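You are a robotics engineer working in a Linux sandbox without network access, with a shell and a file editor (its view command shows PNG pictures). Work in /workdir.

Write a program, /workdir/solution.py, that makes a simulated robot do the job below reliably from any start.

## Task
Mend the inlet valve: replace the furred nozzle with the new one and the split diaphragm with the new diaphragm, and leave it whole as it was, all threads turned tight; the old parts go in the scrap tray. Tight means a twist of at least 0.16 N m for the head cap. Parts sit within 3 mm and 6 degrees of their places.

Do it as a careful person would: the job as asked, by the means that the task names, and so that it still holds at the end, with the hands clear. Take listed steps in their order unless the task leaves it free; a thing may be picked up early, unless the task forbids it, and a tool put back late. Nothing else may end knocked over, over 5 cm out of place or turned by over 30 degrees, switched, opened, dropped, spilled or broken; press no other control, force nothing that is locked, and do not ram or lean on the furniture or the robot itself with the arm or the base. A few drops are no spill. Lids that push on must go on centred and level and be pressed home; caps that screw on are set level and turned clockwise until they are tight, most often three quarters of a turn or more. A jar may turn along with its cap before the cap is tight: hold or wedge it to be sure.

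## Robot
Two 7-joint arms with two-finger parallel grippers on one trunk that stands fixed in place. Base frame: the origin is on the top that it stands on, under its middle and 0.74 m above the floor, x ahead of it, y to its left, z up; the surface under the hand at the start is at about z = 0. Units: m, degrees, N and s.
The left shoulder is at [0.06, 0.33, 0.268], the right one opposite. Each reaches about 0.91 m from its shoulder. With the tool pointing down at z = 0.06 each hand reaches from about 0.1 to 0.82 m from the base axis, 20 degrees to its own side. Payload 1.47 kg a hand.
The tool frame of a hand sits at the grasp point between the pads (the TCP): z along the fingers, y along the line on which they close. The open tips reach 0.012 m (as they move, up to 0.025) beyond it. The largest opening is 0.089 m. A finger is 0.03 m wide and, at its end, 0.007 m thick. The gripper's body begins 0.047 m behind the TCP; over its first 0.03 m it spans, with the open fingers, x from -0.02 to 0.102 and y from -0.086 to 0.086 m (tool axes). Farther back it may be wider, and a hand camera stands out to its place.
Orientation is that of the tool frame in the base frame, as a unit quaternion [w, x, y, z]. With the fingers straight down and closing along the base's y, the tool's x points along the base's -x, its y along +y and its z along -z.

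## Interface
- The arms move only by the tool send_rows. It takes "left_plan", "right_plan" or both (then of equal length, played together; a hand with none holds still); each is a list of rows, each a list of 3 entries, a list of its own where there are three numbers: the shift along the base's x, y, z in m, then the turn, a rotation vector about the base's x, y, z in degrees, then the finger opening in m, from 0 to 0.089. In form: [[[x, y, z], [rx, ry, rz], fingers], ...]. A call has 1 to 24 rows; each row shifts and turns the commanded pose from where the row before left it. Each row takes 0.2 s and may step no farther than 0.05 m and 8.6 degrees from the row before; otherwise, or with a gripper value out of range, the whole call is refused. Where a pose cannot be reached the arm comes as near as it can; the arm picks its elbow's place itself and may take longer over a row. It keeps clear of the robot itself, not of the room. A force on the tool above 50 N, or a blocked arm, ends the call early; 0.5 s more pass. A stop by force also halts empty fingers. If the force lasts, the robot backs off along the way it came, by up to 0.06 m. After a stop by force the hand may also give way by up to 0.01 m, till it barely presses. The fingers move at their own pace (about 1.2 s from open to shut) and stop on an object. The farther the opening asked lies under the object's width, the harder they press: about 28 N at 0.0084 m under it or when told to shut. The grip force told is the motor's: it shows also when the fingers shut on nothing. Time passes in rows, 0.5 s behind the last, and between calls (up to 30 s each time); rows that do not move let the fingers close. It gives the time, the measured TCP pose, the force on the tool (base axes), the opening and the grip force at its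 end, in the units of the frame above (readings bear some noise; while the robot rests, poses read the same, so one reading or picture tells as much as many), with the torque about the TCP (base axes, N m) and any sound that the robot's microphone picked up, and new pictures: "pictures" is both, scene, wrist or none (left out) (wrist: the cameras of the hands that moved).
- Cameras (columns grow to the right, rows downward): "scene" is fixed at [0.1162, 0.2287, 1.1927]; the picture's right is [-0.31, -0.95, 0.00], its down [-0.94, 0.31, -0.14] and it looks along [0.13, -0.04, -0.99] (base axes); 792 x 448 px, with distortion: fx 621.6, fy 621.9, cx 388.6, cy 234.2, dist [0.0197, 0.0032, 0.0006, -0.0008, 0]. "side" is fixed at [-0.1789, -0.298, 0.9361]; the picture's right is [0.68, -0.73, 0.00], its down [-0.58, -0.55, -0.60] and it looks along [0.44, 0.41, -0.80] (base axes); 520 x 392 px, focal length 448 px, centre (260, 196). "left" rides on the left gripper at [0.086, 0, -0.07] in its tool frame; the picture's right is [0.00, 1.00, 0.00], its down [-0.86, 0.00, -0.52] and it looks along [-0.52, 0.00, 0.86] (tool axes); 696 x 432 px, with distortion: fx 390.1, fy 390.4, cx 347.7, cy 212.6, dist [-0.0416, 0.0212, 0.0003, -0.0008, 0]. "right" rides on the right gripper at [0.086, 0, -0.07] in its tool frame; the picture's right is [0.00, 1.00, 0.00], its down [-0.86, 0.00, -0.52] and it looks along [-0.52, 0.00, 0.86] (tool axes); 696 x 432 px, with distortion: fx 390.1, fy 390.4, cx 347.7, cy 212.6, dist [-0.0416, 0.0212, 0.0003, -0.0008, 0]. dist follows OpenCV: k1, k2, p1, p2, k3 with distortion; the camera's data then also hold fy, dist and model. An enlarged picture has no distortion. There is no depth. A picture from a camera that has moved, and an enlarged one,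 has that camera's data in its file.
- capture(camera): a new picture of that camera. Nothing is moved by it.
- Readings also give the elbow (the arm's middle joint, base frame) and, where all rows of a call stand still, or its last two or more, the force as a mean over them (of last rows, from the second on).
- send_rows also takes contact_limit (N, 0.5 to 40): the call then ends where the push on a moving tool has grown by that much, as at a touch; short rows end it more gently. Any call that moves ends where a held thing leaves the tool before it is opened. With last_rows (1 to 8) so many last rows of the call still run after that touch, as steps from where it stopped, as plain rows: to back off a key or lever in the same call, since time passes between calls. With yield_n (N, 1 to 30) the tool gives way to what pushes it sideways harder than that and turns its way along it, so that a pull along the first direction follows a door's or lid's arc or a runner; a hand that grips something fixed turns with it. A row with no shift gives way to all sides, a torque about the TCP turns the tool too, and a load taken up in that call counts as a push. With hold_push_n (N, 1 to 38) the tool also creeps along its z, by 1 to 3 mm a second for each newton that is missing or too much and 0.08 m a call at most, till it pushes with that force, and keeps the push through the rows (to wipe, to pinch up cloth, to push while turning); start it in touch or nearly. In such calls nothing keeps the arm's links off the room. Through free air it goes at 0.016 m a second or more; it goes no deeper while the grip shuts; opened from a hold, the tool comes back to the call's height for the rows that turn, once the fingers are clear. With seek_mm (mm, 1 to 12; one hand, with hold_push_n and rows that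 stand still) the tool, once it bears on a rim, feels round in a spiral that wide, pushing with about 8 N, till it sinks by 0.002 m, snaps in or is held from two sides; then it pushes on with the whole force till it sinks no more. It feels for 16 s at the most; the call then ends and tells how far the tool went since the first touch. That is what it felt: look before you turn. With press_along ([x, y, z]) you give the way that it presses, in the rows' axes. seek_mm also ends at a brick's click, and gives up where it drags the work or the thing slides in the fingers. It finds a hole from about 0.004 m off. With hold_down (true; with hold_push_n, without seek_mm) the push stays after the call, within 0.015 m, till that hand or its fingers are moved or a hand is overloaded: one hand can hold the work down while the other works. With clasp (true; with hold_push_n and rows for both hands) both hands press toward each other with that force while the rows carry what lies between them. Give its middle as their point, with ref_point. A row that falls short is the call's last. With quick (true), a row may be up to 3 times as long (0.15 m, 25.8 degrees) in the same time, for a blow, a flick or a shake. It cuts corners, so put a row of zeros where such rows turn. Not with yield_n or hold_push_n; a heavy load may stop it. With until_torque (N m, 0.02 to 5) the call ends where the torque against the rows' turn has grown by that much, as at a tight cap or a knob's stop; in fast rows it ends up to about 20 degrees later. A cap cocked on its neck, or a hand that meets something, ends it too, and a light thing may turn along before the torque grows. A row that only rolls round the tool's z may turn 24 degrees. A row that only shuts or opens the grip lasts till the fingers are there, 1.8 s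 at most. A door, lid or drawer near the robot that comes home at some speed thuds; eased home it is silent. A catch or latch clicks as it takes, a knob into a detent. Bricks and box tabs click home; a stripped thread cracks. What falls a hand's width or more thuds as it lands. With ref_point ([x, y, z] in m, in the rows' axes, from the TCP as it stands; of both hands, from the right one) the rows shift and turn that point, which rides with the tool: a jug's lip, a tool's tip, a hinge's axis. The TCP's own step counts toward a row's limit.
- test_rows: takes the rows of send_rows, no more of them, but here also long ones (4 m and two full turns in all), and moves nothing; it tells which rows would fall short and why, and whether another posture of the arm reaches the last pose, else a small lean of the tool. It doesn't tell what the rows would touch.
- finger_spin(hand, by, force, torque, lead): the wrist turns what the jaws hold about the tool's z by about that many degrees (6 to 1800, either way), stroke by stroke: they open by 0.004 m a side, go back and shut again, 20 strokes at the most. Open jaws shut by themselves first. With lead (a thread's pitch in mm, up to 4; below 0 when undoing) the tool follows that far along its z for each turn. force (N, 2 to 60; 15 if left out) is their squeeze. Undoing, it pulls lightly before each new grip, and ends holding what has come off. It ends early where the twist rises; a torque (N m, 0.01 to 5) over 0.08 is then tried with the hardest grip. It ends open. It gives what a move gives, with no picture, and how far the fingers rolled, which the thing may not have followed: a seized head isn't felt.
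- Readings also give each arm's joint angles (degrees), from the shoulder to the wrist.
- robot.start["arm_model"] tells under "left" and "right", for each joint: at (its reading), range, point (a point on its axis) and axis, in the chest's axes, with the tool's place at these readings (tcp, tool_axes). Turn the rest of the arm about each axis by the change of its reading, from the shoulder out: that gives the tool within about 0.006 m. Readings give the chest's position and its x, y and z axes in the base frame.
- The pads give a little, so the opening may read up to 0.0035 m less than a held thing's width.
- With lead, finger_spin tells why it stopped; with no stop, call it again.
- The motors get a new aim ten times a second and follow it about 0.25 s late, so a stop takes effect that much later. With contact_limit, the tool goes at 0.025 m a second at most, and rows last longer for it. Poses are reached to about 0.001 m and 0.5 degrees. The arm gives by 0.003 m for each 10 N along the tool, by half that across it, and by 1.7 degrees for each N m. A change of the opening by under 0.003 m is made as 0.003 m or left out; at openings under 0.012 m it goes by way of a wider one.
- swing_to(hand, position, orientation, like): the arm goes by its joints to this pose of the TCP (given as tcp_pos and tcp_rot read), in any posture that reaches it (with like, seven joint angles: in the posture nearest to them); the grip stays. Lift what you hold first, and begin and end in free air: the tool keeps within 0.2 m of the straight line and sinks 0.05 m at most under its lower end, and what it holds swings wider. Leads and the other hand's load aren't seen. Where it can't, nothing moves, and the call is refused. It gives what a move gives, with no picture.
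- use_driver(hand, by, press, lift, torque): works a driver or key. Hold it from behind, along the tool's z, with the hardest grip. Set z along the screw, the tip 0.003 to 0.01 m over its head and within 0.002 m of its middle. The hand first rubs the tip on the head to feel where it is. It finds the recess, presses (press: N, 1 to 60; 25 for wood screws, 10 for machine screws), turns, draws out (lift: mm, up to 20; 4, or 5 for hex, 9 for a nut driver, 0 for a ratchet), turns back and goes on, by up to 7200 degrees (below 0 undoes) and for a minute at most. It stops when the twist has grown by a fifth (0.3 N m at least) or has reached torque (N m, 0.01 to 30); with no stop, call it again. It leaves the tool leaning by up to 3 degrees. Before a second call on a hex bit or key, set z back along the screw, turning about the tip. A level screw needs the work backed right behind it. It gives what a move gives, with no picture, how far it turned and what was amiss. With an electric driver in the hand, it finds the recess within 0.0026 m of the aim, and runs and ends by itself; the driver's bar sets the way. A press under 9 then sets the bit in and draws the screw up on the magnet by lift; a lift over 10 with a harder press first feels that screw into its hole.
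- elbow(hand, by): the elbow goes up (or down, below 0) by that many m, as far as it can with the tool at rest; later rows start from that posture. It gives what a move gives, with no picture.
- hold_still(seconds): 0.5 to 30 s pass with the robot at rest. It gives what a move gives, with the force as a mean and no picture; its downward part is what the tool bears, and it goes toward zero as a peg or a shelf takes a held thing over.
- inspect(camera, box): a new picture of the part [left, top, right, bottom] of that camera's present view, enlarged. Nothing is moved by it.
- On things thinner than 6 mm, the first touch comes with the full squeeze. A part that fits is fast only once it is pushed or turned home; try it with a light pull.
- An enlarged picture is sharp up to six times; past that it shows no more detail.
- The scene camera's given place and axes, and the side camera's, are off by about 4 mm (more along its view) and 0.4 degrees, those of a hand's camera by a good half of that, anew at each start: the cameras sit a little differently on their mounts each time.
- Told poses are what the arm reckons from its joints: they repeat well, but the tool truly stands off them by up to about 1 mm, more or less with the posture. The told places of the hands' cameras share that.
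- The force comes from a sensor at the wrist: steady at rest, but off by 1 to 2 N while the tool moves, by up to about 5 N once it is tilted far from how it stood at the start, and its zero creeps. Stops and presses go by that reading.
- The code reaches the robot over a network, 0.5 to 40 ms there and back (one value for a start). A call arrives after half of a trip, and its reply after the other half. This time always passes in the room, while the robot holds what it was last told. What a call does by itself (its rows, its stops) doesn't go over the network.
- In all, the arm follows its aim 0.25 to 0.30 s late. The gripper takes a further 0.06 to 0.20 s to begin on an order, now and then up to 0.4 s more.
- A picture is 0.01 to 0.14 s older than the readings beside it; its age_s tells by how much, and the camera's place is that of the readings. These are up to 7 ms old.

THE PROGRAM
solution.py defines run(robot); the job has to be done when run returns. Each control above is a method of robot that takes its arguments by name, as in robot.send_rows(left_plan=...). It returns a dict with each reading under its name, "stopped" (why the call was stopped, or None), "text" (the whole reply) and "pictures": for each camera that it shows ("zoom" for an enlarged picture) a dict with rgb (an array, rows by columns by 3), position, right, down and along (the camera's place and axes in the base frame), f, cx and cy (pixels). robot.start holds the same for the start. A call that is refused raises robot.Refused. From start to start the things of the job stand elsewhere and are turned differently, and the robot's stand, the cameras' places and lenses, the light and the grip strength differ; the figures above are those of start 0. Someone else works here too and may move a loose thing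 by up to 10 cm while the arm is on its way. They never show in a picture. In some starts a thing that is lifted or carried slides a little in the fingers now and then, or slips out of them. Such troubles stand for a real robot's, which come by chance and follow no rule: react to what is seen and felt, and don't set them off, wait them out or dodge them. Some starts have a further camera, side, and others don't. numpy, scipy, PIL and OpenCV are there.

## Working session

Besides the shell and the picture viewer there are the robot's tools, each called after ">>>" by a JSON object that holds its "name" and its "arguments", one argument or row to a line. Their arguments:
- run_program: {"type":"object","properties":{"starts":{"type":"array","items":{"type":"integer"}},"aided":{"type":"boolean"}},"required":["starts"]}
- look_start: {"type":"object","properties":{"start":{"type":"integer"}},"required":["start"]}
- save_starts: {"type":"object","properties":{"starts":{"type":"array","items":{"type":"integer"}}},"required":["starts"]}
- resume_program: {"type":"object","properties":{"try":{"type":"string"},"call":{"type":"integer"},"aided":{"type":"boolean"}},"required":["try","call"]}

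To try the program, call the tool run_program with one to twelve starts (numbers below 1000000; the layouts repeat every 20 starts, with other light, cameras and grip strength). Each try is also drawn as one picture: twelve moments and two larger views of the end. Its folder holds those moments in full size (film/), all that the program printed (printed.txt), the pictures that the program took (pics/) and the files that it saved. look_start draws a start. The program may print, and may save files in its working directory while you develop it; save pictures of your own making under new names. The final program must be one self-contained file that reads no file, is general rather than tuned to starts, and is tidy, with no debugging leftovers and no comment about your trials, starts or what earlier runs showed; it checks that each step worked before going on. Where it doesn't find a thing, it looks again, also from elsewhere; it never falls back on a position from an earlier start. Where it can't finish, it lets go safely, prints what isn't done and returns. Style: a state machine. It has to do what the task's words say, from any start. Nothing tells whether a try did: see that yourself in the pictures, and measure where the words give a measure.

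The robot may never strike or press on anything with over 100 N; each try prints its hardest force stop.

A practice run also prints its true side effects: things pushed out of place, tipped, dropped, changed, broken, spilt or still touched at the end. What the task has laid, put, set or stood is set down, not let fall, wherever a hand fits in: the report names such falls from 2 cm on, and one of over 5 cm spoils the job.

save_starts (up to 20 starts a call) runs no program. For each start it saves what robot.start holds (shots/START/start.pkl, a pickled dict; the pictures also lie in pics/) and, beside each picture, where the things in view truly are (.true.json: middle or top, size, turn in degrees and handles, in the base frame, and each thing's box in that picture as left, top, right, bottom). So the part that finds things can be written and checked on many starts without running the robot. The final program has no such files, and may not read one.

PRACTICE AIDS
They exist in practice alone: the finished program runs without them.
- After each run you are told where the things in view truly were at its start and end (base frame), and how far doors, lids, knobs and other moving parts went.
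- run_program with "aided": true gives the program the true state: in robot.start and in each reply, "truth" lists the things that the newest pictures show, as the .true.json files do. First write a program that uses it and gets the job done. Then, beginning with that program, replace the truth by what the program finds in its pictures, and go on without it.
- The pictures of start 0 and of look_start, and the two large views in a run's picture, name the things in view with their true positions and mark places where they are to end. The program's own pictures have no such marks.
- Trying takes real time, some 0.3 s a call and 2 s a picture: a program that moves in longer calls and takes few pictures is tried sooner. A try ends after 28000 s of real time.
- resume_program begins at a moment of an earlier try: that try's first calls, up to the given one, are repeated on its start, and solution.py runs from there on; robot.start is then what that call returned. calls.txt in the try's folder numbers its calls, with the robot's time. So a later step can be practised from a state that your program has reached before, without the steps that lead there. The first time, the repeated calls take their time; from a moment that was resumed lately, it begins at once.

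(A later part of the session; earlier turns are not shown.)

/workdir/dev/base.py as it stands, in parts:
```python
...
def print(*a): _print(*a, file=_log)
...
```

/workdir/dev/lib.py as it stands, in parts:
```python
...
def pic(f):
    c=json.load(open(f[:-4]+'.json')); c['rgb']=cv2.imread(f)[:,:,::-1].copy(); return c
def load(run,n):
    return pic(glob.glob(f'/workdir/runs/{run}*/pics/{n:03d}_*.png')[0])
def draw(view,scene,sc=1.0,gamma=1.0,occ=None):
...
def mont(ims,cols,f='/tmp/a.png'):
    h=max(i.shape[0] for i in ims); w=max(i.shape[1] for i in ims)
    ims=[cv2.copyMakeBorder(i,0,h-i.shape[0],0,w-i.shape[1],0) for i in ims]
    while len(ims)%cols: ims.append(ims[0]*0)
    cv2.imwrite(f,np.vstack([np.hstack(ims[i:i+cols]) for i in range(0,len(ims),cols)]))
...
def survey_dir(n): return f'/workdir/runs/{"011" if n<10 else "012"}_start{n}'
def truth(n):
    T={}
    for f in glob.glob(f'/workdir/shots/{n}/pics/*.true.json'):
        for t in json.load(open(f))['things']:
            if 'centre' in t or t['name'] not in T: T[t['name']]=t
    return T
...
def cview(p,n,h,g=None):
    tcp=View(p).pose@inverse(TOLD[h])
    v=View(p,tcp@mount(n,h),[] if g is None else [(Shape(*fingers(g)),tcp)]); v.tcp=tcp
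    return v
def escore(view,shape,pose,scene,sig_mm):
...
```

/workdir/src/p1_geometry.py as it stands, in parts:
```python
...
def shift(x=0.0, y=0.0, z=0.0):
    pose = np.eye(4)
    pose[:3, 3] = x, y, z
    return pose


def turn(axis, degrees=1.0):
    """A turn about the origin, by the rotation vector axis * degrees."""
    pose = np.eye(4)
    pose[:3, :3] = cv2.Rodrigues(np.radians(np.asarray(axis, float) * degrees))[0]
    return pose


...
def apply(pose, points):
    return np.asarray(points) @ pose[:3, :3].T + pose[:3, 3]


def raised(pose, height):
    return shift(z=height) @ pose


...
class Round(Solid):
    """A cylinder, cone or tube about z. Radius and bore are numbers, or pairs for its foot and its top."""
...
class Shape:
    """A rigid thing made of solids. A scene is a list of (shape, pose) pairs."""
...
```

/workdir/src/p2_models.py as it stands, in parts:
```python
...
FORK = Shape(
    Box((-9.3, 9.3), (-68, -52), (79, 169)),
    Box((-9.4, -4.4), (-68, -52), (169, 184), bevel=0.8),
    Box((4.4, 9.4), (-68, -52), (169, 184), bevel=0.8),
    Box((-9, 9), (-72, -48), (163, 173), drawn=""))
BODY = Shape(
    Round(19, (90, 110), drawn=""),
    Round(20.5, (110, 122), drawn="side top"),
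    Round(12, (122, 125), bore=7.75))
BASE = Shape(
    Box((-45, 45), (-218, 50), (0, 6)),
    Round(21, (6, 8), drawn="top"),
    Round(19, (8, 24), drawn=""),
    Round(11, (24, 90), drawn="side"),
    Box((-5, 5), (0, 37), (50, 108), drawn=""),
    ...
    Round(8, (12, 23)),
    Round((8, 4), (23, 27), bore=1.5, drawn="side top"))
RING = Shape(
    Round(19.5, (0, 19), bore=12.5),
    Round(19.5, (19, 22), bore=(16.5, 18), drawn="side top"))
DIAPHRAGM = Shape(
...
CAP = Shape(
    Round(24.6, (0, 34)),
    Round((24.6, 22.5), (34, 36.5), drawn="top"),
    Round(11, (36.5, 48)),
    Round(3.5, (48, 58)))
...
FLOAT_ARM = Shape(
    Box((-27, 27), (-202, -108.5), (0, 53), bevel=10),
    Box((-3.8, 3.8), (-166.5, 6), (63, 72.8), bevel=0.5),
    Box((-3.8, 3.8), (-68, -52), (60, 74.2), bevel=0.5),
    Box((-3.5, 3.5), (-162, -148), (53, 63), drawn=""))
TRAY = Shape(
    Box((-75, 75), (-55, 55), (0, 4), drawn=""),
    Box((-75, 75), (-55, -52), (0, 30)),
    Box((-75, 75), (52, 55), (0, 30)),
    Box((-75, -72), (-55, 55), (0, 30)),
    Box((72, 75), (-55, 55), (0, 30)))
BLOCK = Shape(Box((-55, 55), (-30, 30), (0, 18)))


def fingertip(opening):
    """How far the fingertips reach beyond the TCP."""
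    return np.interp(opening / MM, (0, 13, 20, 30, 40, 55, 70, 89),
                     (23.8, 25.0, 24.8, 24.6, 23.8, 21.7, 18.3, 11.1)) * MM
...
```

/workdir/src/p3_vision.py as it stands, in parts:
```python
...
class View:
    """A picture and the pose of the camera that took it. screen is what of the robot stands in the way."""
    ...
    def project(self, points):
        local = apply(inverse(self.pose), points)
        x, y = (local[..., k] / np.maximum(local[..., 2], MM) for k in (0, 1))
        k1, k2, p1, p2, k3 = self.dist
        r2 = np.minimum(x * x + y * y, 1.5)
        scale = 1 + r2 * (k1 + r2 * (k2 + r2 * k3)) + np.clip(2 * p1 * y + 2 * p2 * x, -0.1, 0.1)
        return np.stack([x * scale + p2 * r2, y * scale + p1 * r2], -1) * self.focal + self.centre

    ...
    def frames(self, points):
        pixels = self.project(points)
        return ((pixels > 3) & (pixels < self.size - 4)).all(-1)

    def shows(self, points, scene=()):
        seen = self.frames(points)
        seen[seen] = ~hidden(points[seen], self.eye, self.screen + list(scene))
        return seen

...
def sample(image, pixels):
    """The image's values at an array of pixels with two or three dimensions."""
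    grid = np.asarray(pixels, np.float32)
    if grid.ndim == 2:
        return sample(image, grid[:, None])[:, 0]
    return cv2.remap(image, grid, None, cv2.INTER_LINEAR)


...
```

View /tmp/a.png

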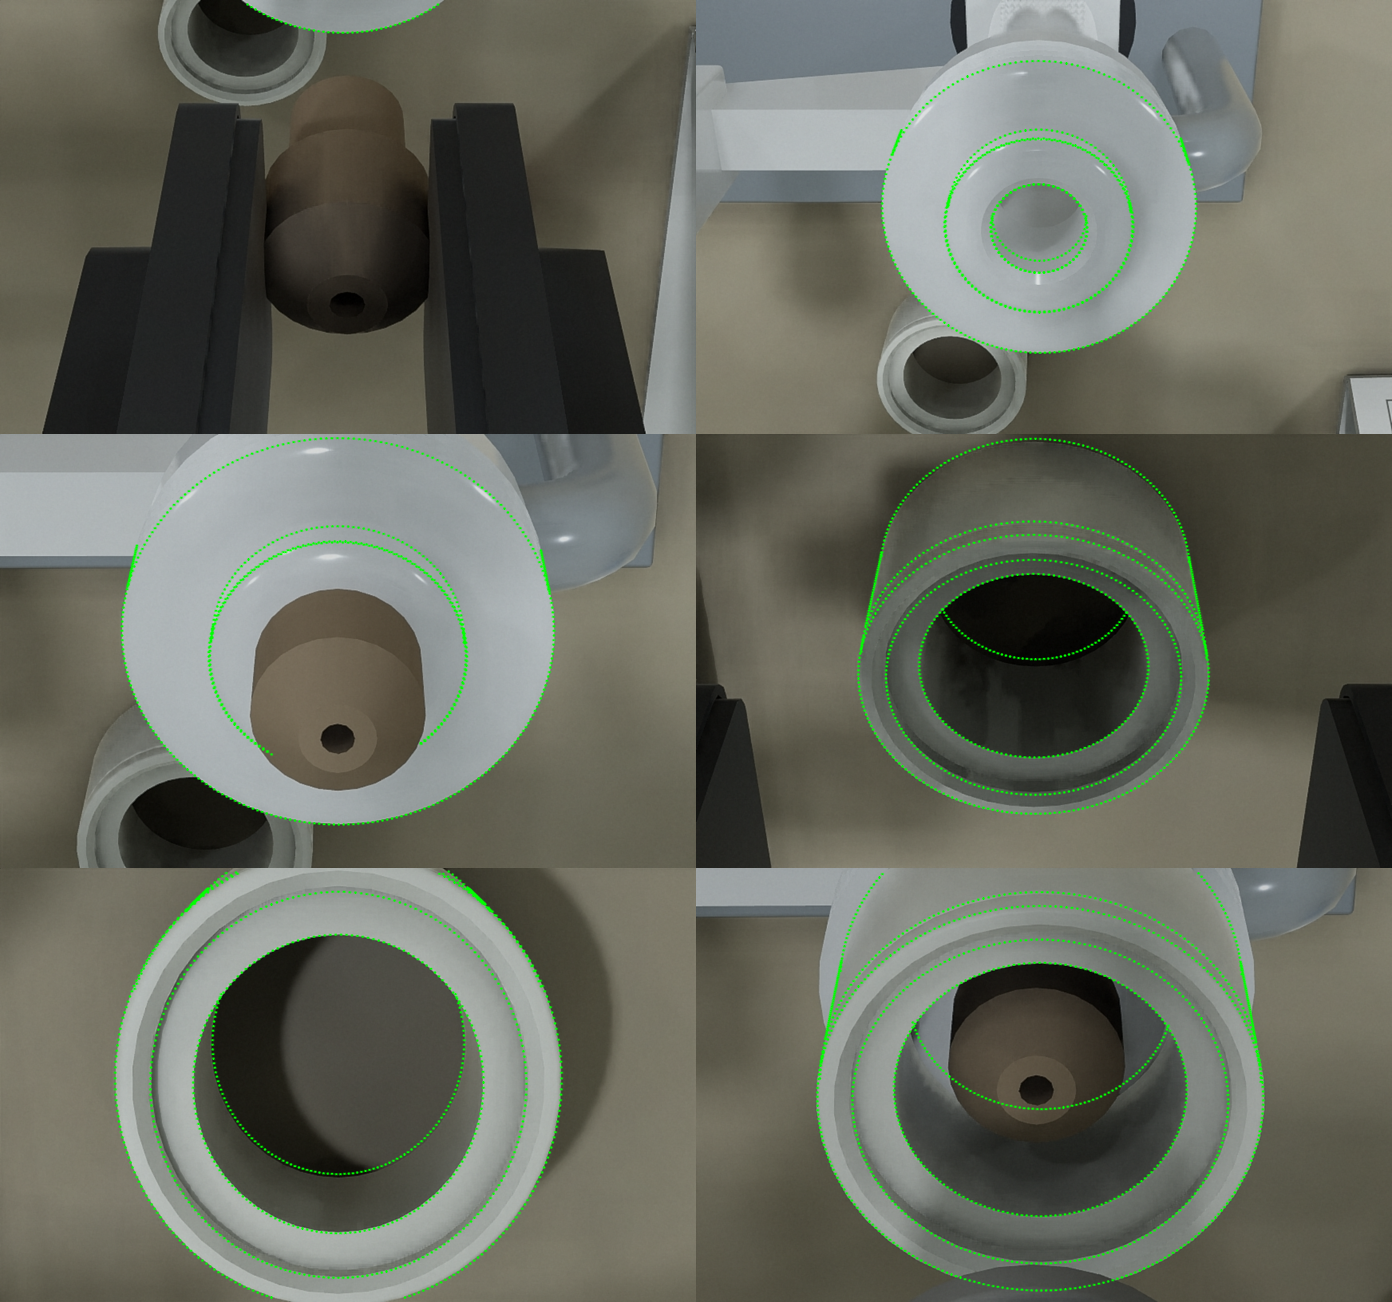

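```bash
cd /workdir; python3 - <<'E'
s=open('src/p2_models.py').read()
s=s.replace('''    Round(19, (90, 110), drawn=""),
    Round(20.5, (110, 122), drawn="side top"),
    Round(12, (122, 125), bore=7.75))''','''    Round(19.5, (90, 110), drawn=""),
    Round(21, (110, 122), drawn="side top"),
    Round(12.3, (122, 125.5), bore=6.3, drawn="top"))''')
s=s.replace('''    Round(19.5, (0, 19), bore=12.5),
    Round(19.5, (19, 22), bore=(16.5, 18), drawn="side top"))''','''    Round(19.2, (0, 19), bore=13),
    Round(19.5, (19, 22), bore=16.5, drawn="side top"))''')
s=s.replace("Round((8, 4), (23, 27)","Round((8, 3.5), (23, 27)")
open('src/p2_models.py','w').write(s)
E
cat > dev/t8.py <<'E'
exec(open('/workdir/dev/lib.py').read())
def views(n):
    out=[]
    for h in ('left','right'):
        for f in sorted(glob.glob(f'{survey_dir(n)}/pics/*_{h}.png'))[:3]: out.append(cview(pic(f),n,h,0.0888))
    return out
def tpose(t): return shift(*t['centre'][:2])@turn(Z,t['yaw'])
if __name__=='__main__':
  LEAF=Shape(Box((-210,210),(-96.5,96.5),(0,265)))
  ims=[]
  for n,k in ((8,1),(8,2),(19,4),(9,4),(0,2),(13,1)):
    T=truth(n); print(n,T.get('leaflet'))
    v=views(n)[k]
    sc=[(s,tpose(T[nm])) for s,nm in ((LEAF,'leaflet'),(TRAY,'scrap tray'),(BLOCK,'spares block')) if nm in T and 'centre' in T[nm]]
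    ims.append(draw(v,sc,1.3,occ=[]))
  mont(ims,2)
E
python3 dev/t8.py
```

```text
8 {'name': 'leaflet', 'centre': [0.422, 0.221, 0.133], 'size': [0.42, 0.193, 0.265], 'yaw': -70.0, 'tilt': 0, 'foot_top_z': [0.0, 0.265], 'box': [259, -11, 702, 313]}
8 {'name': 'leaflet', 'centre': [0.422, 0.221, 0.133], 'size': [0.42, 0.193, 0.265], 'yaw': -70.0, 'tilt': 0, 'foot_top_z': [0.0, 0.265], 'box': [259, -11, 702, 313]}
19 {'name': 'leaflet', 'centre': [0.552, 0.083, 0.133], 'size': [0.42, 0.193, 0.265], 'yaw': -91.0, 'tilt': 0, 'foot_top_z': [0.0, 0.265], 'box': [255, 142, 703, 436]}
9 {'name': 'leaflet', 'centre': [0.533, 0.168, 0.133], 'size': [0.42, 0.193, 0.265], 'yaw': -91.0, 'tilt': 0, 'foot_top_z': [0.0, 0.265], 'box': [334, 149, 702, 400]}
0 None
13 {'name': 'leaflet', 'centre': [0.51, 0.272, 0.133], 'size': [0.42, 0.193, 0.265], 'yaw': -104.0, 'tilt': 0, 'foot_top_z': [0.0, 0.265], 'box': [-9, 68, 424, 422]}
```

View /tmp/a.png

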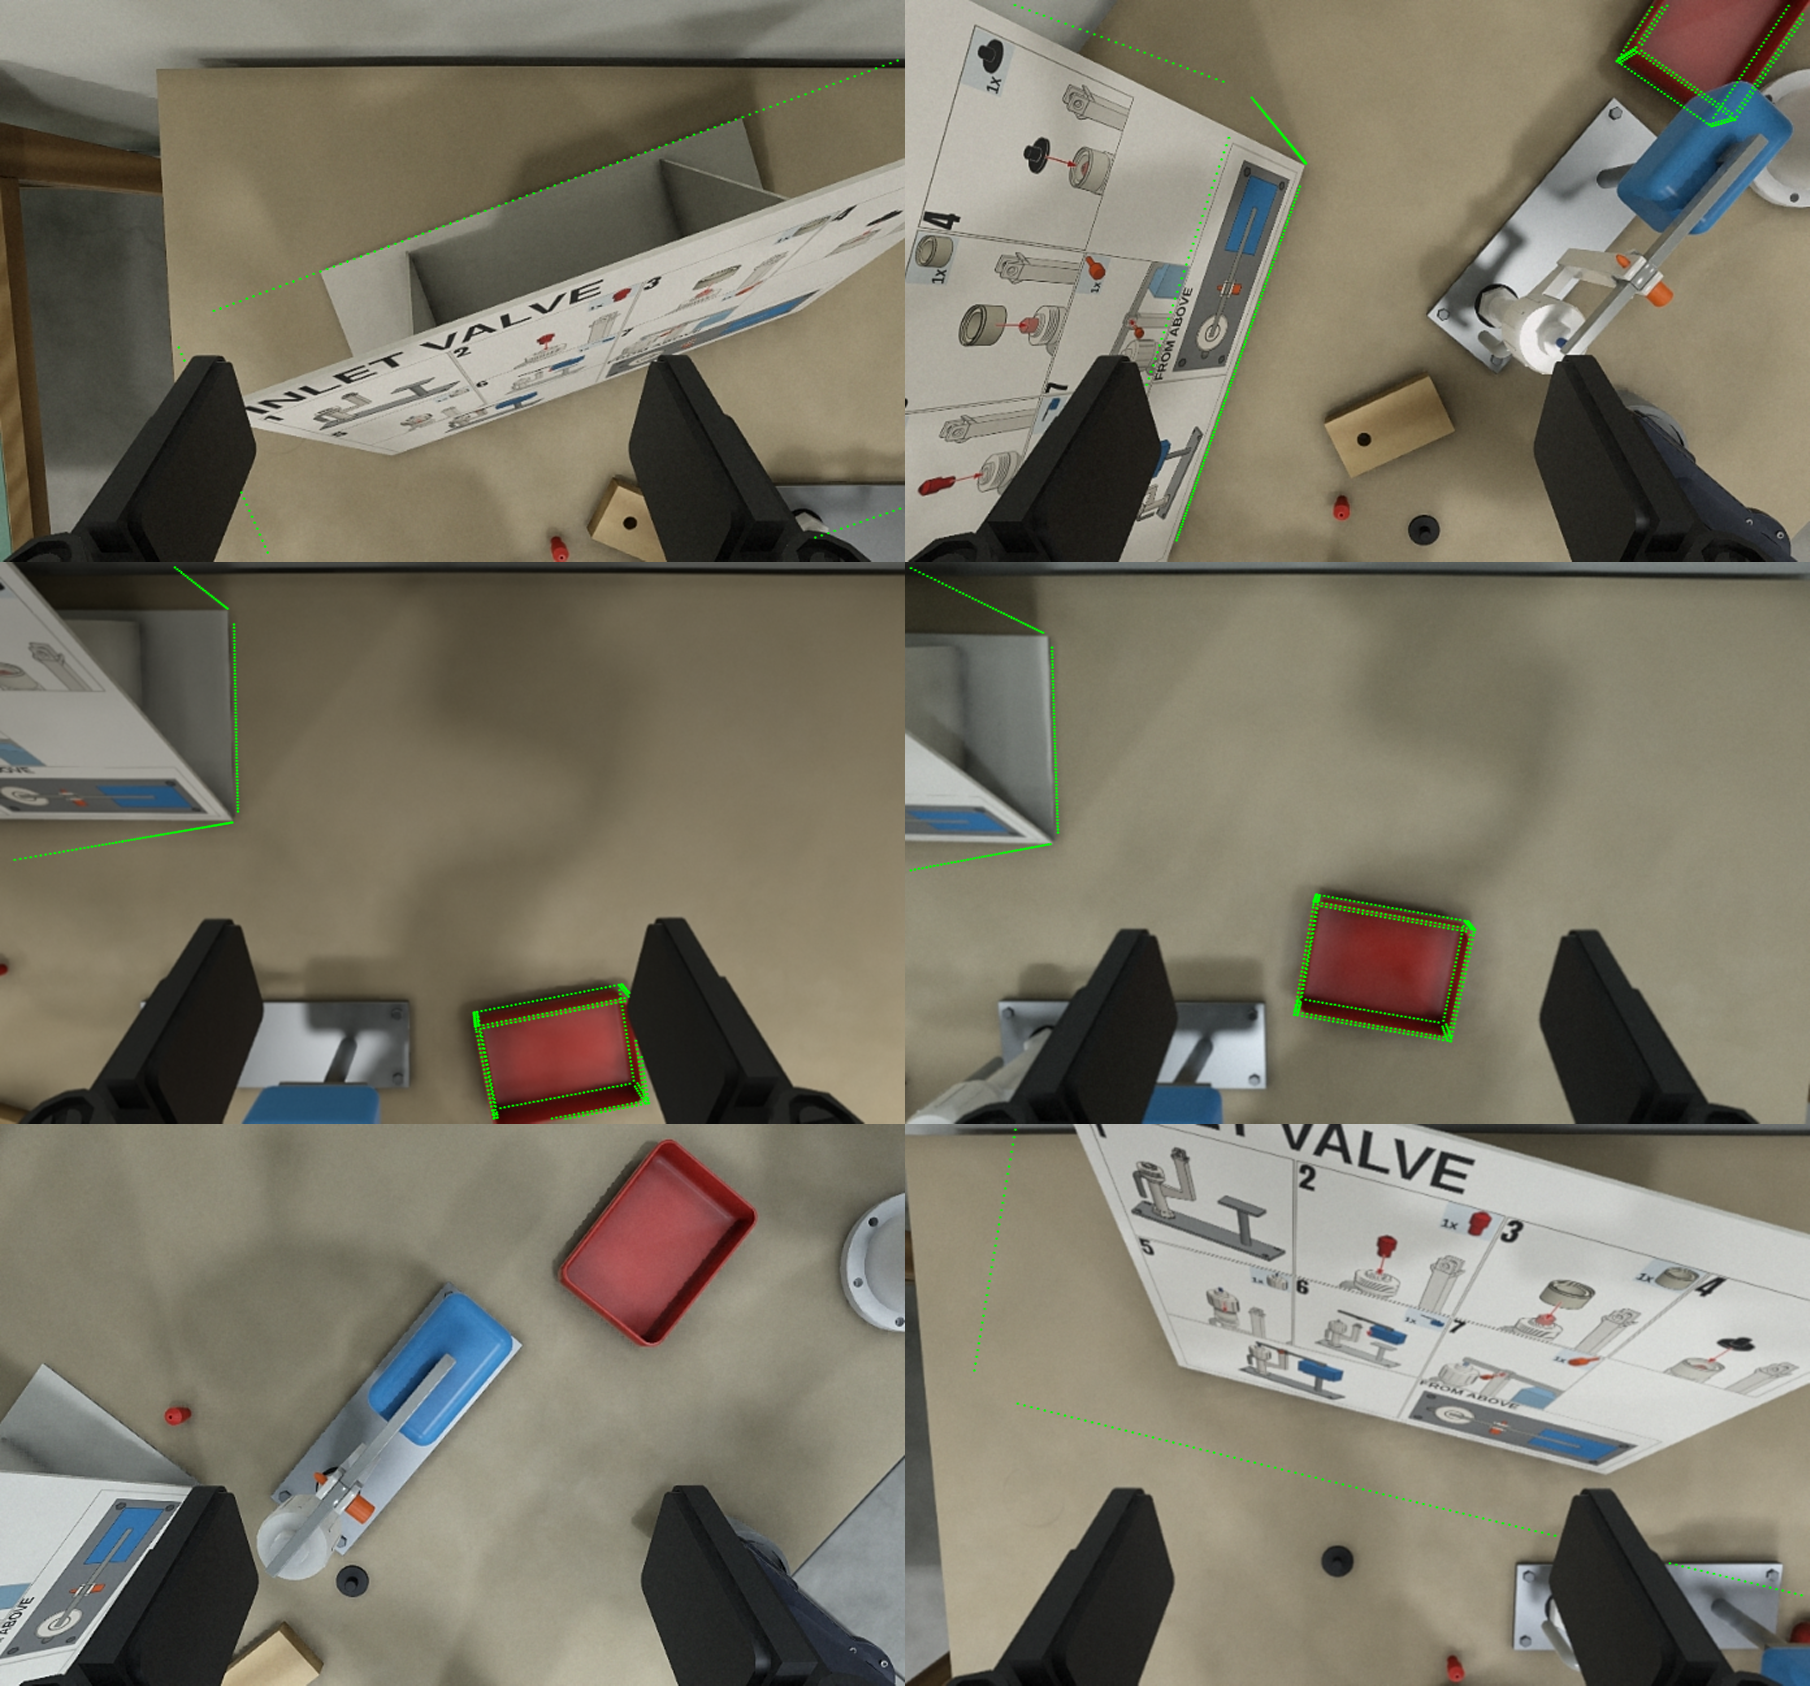

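```bash
cd /workdir; python3 - <<'E'
s=open('src/p2_models.py').read()
s=s.replace('''    Box((-75, 75), (-55, -52), (0, 30)),
    Box((-75, 75), (52, 55), (0, 30)),
    Box((-75, -72), (-55, 55), (0, 30)),
    Box((72, 75), (-55, 55), (0, 30)))''','''    *(Box((-75, 75), (side * 52, side * 55), (0, 30), drawn="x") for side in (-1, 1)),
    *(Box((side * 72, side * 75), (-55, 55), (0, 30), drawn="y") for side in (-1, 1)))''')
s=s.replace('''BLOCK = Shape(Box((-55, 55), (-30, 30), (0, 18)))
''','''BLOCK = Shape(Box((-55, 55), (-30, 30), (0, 18)))
LEAFLET = Shape(
    Box((-210, 210), (-96, 96), (0, 2), drawn="x y"),
    Box((-210, 210), (0, 2), (0, 297), frame=shift(y=-96 * MM) @ turn(X, -27)),
    Box((-142, 142), (-20, 96), (0, 130), drawn=""))
''')
open('src/p2_models.py','w').write(s)
E
python3 - <<'E'
import re,json
txt='''0 leaflet .519 .473 -89
0 block .267 .379 -100
6 leaflet .521 .479 -74
2 block .172 .263 -117
4 block .198 -.029 -95
5 block .267 .333 -66
11 block .294 .161 -89
12 block .305 .164 -81
15 block .189 .075 -127
16 block .233 .2 -63
18 block .266 .246 -63'''
import glob,sys
sys.path.insert(0,'/workdir/dev')
exec(open('/workdir/dev/lib.py').read())
for n in range(20):
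    T=truth(n); print(n,[k for k in ('new nozzle','new diaphragm','head cap','scrap tray','leaflet','spares block') if k not in T], 'centre' in T.get('scrap tray',{}),end=' | ')
E
cat >> dev/lib.py <<'E'
_truth=truth
def truth(n):
    T=_truth(n)
    for k,nm,x,y,a in ((0,'leaflet',.519,.473,-89),(0,'spares block',.267,.379,-100),(6,'leaflet',.521,.479,-74),(2,'spares block',.172,.263,-117),(4,'spares block',.198,-.029,-95),(5,'spares block',.267,.333,-66),(11,'spares block',.294,.161,-89),(12,'spares block',.305,.164,-81),(15,'spares block',.189,.075,-127),(16,'spares block',.233,.2,-63),(18,'spares block',.266,.246,-63)):
        if k==n: T[nm]={'centre':[x,y,0],'yaw':a}
    if 'centre' not in T['scrap tray']: T['scrap tray']['centre']=T['scrap tray']['top']
    return T
def tpose(t): return shift(*t['centre'][:2])@turn(Z,t['yaw'])
def sviews(n):
    out=[]
    for h in ('left','right'):
        for f in sorted(glob.glob(f'{survey_dir(n)}/pics/*_{h}.png'))[:3]: out.append(cview(pic(f),n,h,0.0888))
    return out
E
cat > dev/t9.py <<'E'
exec(open('/workdir/dev/lib.py').read())
import collections
S=collections.defaultdict(list)
def abl(rgb):
    l=np.log(rgb.astype(np.float32)+8); return np.stack([l[...,0]-l[...,1],l[...,2]-l[...,1],l.mean(-1)],-1)
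for n in range(20):
    T=truth(n); V=shift(*T['head cap']['centre'][:2]); vs=sviews(n)
    sc=[(BASE,V),(FORK,V),(BODY,V),(CAP,raised(V,.1124)),(FLOAT_ARM,raised(V,.11)),(TRAY,tpose(T['scrap tray']))]
    if 'leaflet' in T: sc.append((LEAFLET,tpose(T['leaflet'])))
    pts={'noz':[np.array(T['new nozzle']['centre'])+[0,0,.005]],'dia':[np.array(T['new diaphragm']['centre'])],'float':apply(V,[[.015,-.13,.1635],[-.015,-.18,.1635]]),'pin':apply(V,[[-.017,-.06,.183]]),
         'tray':apply(tpose(T['scrap tray']),[[0,0,.0045],[.04,.02,.0045],[0,.0535,.0305]]),'cap':apply(V,[[.017,0,.15],[-.017,0,.15]]),'plate':apply(V,[[.035,-.09,.0065],[-.035,-.09,.0065]])}
    if 'spares block' in T: pts['block']=apply(tpose(T['spares block']),[[0,.02,.0185],[0,-.02,.0185]])
    if 'leaflet' in T: pts['leaf']=apply(tpose(T['leaflet'])@shift(y=-.096)@turn(X,-27),[[.2,-.001,.1],[-.2,-.001,.1],[0,-.001,.285]])
    row=[]
    for v in vs:
        A=abl(cv2.blur(v.rgb,(3,3)))
        g=np.array([[x,y,0] for x in np.arange(.15,.55,.02) for y in np.arange(-.5,.5,.02)]); ok=v.shows(g+[0,0,.001],sc)
        t=sample(A,v.project(g[ok])); m=np.median(t,0); row.append(m); S['table']+=list(t-m)
        for k,p in pts.items():
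            p=np.array(p); ok=v.shows(p,sc)
            if ok.any(): S[k]+=list(sample(A,v.project(p[ok]))-m)
    row=np.array(row); print(n,row[:,0],row[:,1],row[:,2])
for k,x in S.items():
    x=np.array(x); print(k,len(x),*[np.percentile(x[:,i],[1,10,50,90,99]) for i in range(3)])
E
python3 dev/t9.py
```

```text
0 ['leaflet', 'spares block'] False | 1 ['spares block'] False | 2 [] True | 3 ['spares block'] True | 4 [] True | 5 [] True | 6 ['leaflet', 'spares block'] False | 7 ['leaflet', 'spares block'] True | 8 ['spares block'] True | 9 ['spares block'] True | 10 ['leaflet', 'spares block'] False | 11 [] True | 12 [] True | 13 ['spares block'] False | 14 ['spares block'] False | 15 [] True | 16 [] True | 17 ['spares block'] True | 18 [] False | 19 ['spares block'] True | 0 [0.03 0.02 0.02 0.02 0.02 0.02] [-0.14 -0.13 -0.13 -0.13 -0.12 -0.13] [4.76 4.88 4.91 4.73 4.85 4.75]
1 [0.07 0.07 0.07 0.03 0.03 0.03] [-0.22 -0.21 -0.21 -0.18 -0.18 -0.18] [4.75 4.81 4.77 4.7  4.77 4.78]
2 [0.1  0.1  0.11 0.07 0.07 0.07] [-0.25 -0.24 -0.25 -0.25 -0.24 -0.25] [4.78 4.71 4.56 4.79 4.82 4.76]
3 [0.08 0.08 0.08 0.08 0.08 0.08] [-0.19 -0.18 -0.18 -0.18 -0.18 -0.18] [4.85 4.78 4.79 4.76 4.82 4.72]
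4 [0.01 0.   0.01 0.04 0.04 0.04] [-0.15 -0.14 -0.14 -0.18 -0.18 -0.18] [4.75 4.91 4.81 4.85 4.79 4.83]
5 [0.13 0.13 0.13 0.15 0.15 0.15] [-0.22 -0.22 -0.22 -0.24 -0.23 -0.23] [4.74 4.75 4.77 4.88 4.85 4.78]
6 [0.04 0.04 0.04 0.04 0.04 0.04] [-0.1  -0.1  -0.1  -0.13 -0.11 -0.11] [4.75 4.76 4.85 4.6  4.81 4.8 ]
7 [0.09 0.09 0.1  0.11 0.11 0.11] [-0.22 -0.22 -0.22 -0.25 -0.24 -0.25] [4.77 4.74 4.75 4.81 4.89 4.83]
8 [0.08 0.08 0.08 0.07 0.07 0.07] [-0.22 -0.21 -0.21 -0.21 -0.2  -0.2 ] [4.87 4.88 4.9  5.03 5.21 5.12]
9 [0.15 0.15 0.15 0.04 0.03 0.04] [-0.23 -0.23 -0.23 -0.17 -0.16 -0.16] [5.   4.98 4.87 4.92 4.91 4.83]
10 [0.06 0.06 0.06 0.09 0.09 0.09] [-0.21 -0.2  -0.21 -0.2  -0.19 -0.2 ] [5.05 4.96 4.96 4.99 4.96 4.94]
11 [0.07 0.07 0.07 0.07 0.07 0.07] [-0.23 -0.22 -0.23 -0.21 -0.21 -0.21] [4.88 5.02 4.95 5.03 4.99 4.99]
12 [0.09 0.08 0.09 0.06 0.06 0.06] [-0.18 -0.17 -0.18 -0.15 -0.14 -0.14] [4.9  4.85 4.94 5.03 5.04 5.02]
13 [0.06 0.05 0.05 0.09 0.09 0.09] [-0.16 -0.15 -0.15 -0.16 -0.15 -0.15] [4.89 4.95 4.9  4.78 4.78 4.89]
14 [0.04 0.04 0.04 0.03 0.03 0.03] [-0.14 -0.14 -0.14 -0.13 -0.12 -0.13] [5.   4.9  4.99 5.   4.99 5.04]
15 [0.07 0.06 0.07 0.12 0.12 0.12] [-0.19 -0.19 -0.19 -0.22 -0.22 -0.22] [5.1  5.13 4.96 4.96 5.02 5.08]
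16 [0.01 0.01 0.01 0.1  0.1  0.1 ] [-0.16 -0.15 -0.15 -0.23 -0.21 -0.22] [4.88 4.87 4.88 4.82 4.96 4.85]
17 [0.01 0.   0.01 0.08 0.08 0.08] [-0.17 -0.17 -0.17 -0.2  -0.19 -0.2 ] [5.01 4.99 5.04 5.01 5.04 4.96]
18 [0.13 0.13 0.13 0.09 0.09 0.09] [-0.32 -0.31 -0.31 -0.25 -0.24 -0.24] [4.73 4.67 4.62 4.84 4.84 4.87]
19 [0.05 0.05 0.05 0.08 0.08 0.08] [-0.22 -0.21 -0.21 -0.22 -0.21 -0.21] [4.79 4.93 4.89 4.59 4.73 4.64]
table 49464 [-0.05 -0.01  0.    0.01  0.09] [-0.1  -0.03  0.    0.02  0.11] [-0.74 -0.22  0.    0.1   0.18]
noz 73 [0.43 0.73 1.06 1.18 1.24] [0.   0.03 0.06 0.13 0.15] [-0.91 -0.73 -0.56 -0.32  0.04]
block 53 [-0.    0.03  0.05  0.07  0.08] [-0.15 -0.14 -0.08 -0.05  0.02] [-1.   -0.07  0.09  0.19  0.26]
leaf 136 [-0.07 -0.07 -0.06 -0.05 -0.02] [0.11 0.13 0.14 0.16 0.17] [-0.06  0.12  0.31  0.41  0.49]
dia 62 [-0.12 -0.1  -0.08 -0.06 -0.04] [0.14 0.16 0.18 0.21 0.24] [-1.91 -1.51 -1.02 -0.75 -0.66]
float 118 [-0.83 -0.77 -0.65 -0.45 -0.31] [0.37 0.42 0.5  0.56 0.58] [-0.41 -0.32 -0.13  0.11  0.25]
plate 100 [-0.12 -0.12 -0.1  -0.09 -0.05] [0.11 0.18 0.2  0.22 0.24] [-0.53 -0.28  0.03  0.4   0.58]
pin 57 [0.43 0.46 0.54 0.64 0.66] [-0.62 -0.55 -0.31 -0.22 -0.17] [-0.41 -0.29 -0.12  0.03  0.08]
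tray 159 [0.38 0.54 0.71 0.92 1.15] [0.01 0.05 0.11 0.15 0.2 ] [-0.95 -0.76 -0.42 -0.17 -0.  ]
cap 131 [-0.09 -0.08 -0.07 -0.06 -0.05] [0.14 0.15 0.17 0.18 0.2 ] [-0.04  0.16  0.35  0.48  0.62]
```

```bash
cd /workdir; cat > dev/t10.py <<'E'
exec(open('/workdir/dev/lib.py').read())
TR=Shape(Round(48,(0,30)),Round(25,(30,600)),Box((0,82),(-25,25),(0,40)),*[Round(63,(0,10),at=(60,s*330)) for s in (-1,1)],*[Round(47,(10,200),at=(60,s*330)) for s in (-1,1)])
ims=[]
for f,c in (('011_start9/pics/006_scene',(350,380)),('012_start12/pics/006_scene',(260,230)),('012_start19/pics/006_scene',(250,340))):
    v=View(pic(f'runs/{f}.png')); im=draw(v,[(TR,np.eye(4))],3,0.6); u,w=(v.project(np.array([[0.02,0,0.05]]))[0]*3).astype(int)
    ims.append(im[max(w-280,0):w+280,max(u-300,0):u+300])
for n in (9,12):
    for h in ('left','right'):
        v=cview(pic(f'shots/{n}/pics/000_{h}.png'),n,h)
s=pickle.load(open('shots/9/start.pkl','rb'))
for n in range(20):
    if os.path.exists(f'shots/{n}/pics/000_side.png') and len(ims)<6:
        v=View(pic(f'shots/{n}/pics/000_side.png')); 
        if v.frames(np.array([[0.,0,0.05]]))[0]:
            im=draw(v,[(TR,np.eye(4))],4,0.6); u,w=(v.project(np.array([[0.02,0,0.05]]))[0]*4).astype(int); ims.append(im[max(w-280,0):w+280,max(u-300,0):u+300])
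mont(ims,3)
E
python3 dev/t10.py
```

```text
(no output)
```

View /tmp/a.png

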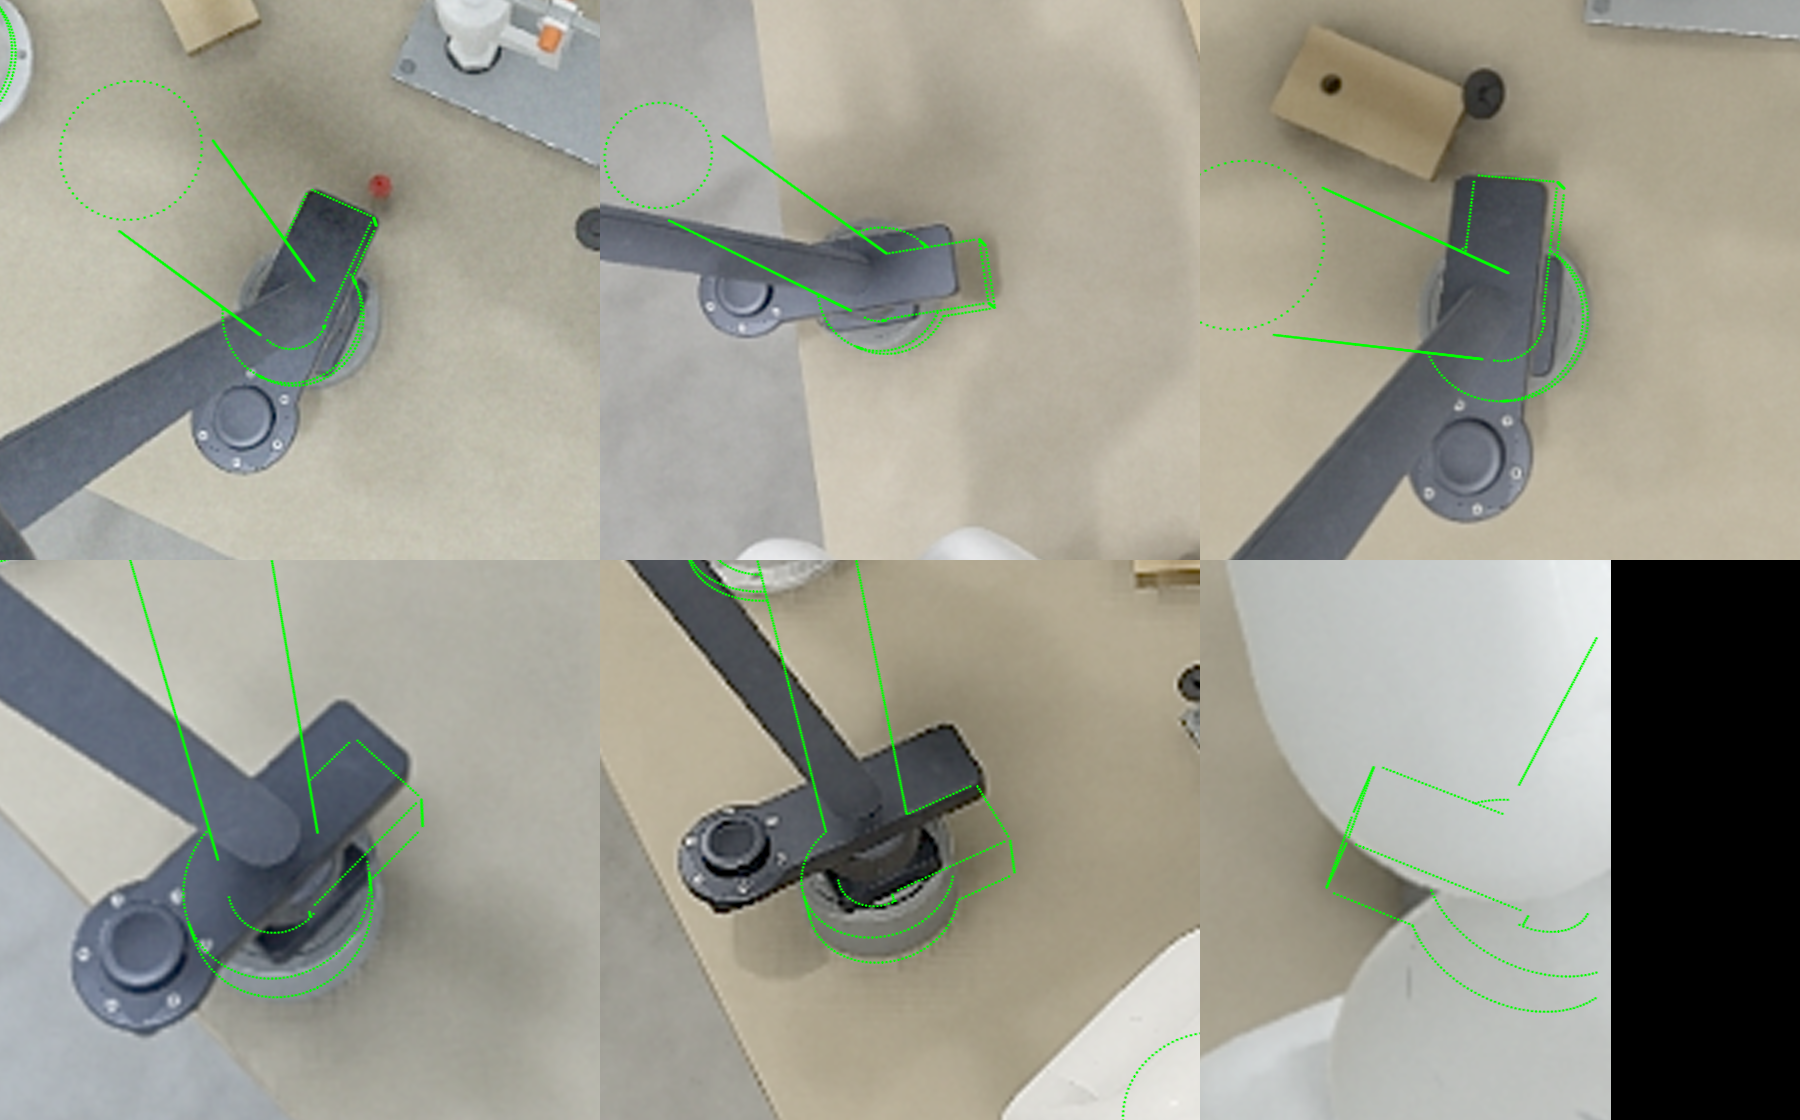

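```bash
cd /workdir; cat > dev/t11.py <<'E'
exec(open('/workdir/dev/lib.py').read())
vs=[]
for n in range(20):
    for f in glob.glob(f'shots/{n}/pics/000_side.png')+glob.glob(survey_dir(n)+'/pics/*_scene.png')[:0]+sorted(glob.glob(survey_dir(n)+'/pics/*_scene.png'))[1:]:
        v=View(pic(f))
        if v.frames(np.array([[0.,0,0.1]]))[0]: vs.append(v)
best=[]
for z in range(80,200,10):
    for x in range(45,90,6):
        sh=Shape(Box((10,x),(-23,23),(z-14,z),drawn='x y'))
        best.append((sum(escore(v,sh,np.eye(4),[],3) for v in vs),z,x))
best.sort(reverse=True); print(len(vs),best[:8])
_,z,x=best[0]
TR=Shape(Round(50,(0,55)),Box((-90,x),(-23,23),(z-14,z)),Round(18,(0,500),frame=shift(z=z*MM)@turn(Y,-20)))
ims=[]
for v in vs[:18:2]:
    im=draw(v,[(TR,np.eye(4))],3,0.6); u,w=(v.project(np.array([[0.02,0,0.1]]))[0]*3).astype(int)
    ims.append(im[max(w-200,0):w+200,max(u-220,0):u+220])
mont(ims,3)
E
python3 dev/t11.py
```

```text
38 [(np.float64(49.30968785039032), 110, 69), (np.float64(44.33843639790393), 100, 69), (np.float64(41.39593484005349), 110, 75), (np.float64(28.790682041791158), 100, 75), (np.float64(-14.489966634209019), 120, 69), (np.float64(-19.416064290527146), 100, 63), (np.float64(-20.1398732260973), 110, 63), (np.float64(-21.11817607229889), 90, 69)]
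```

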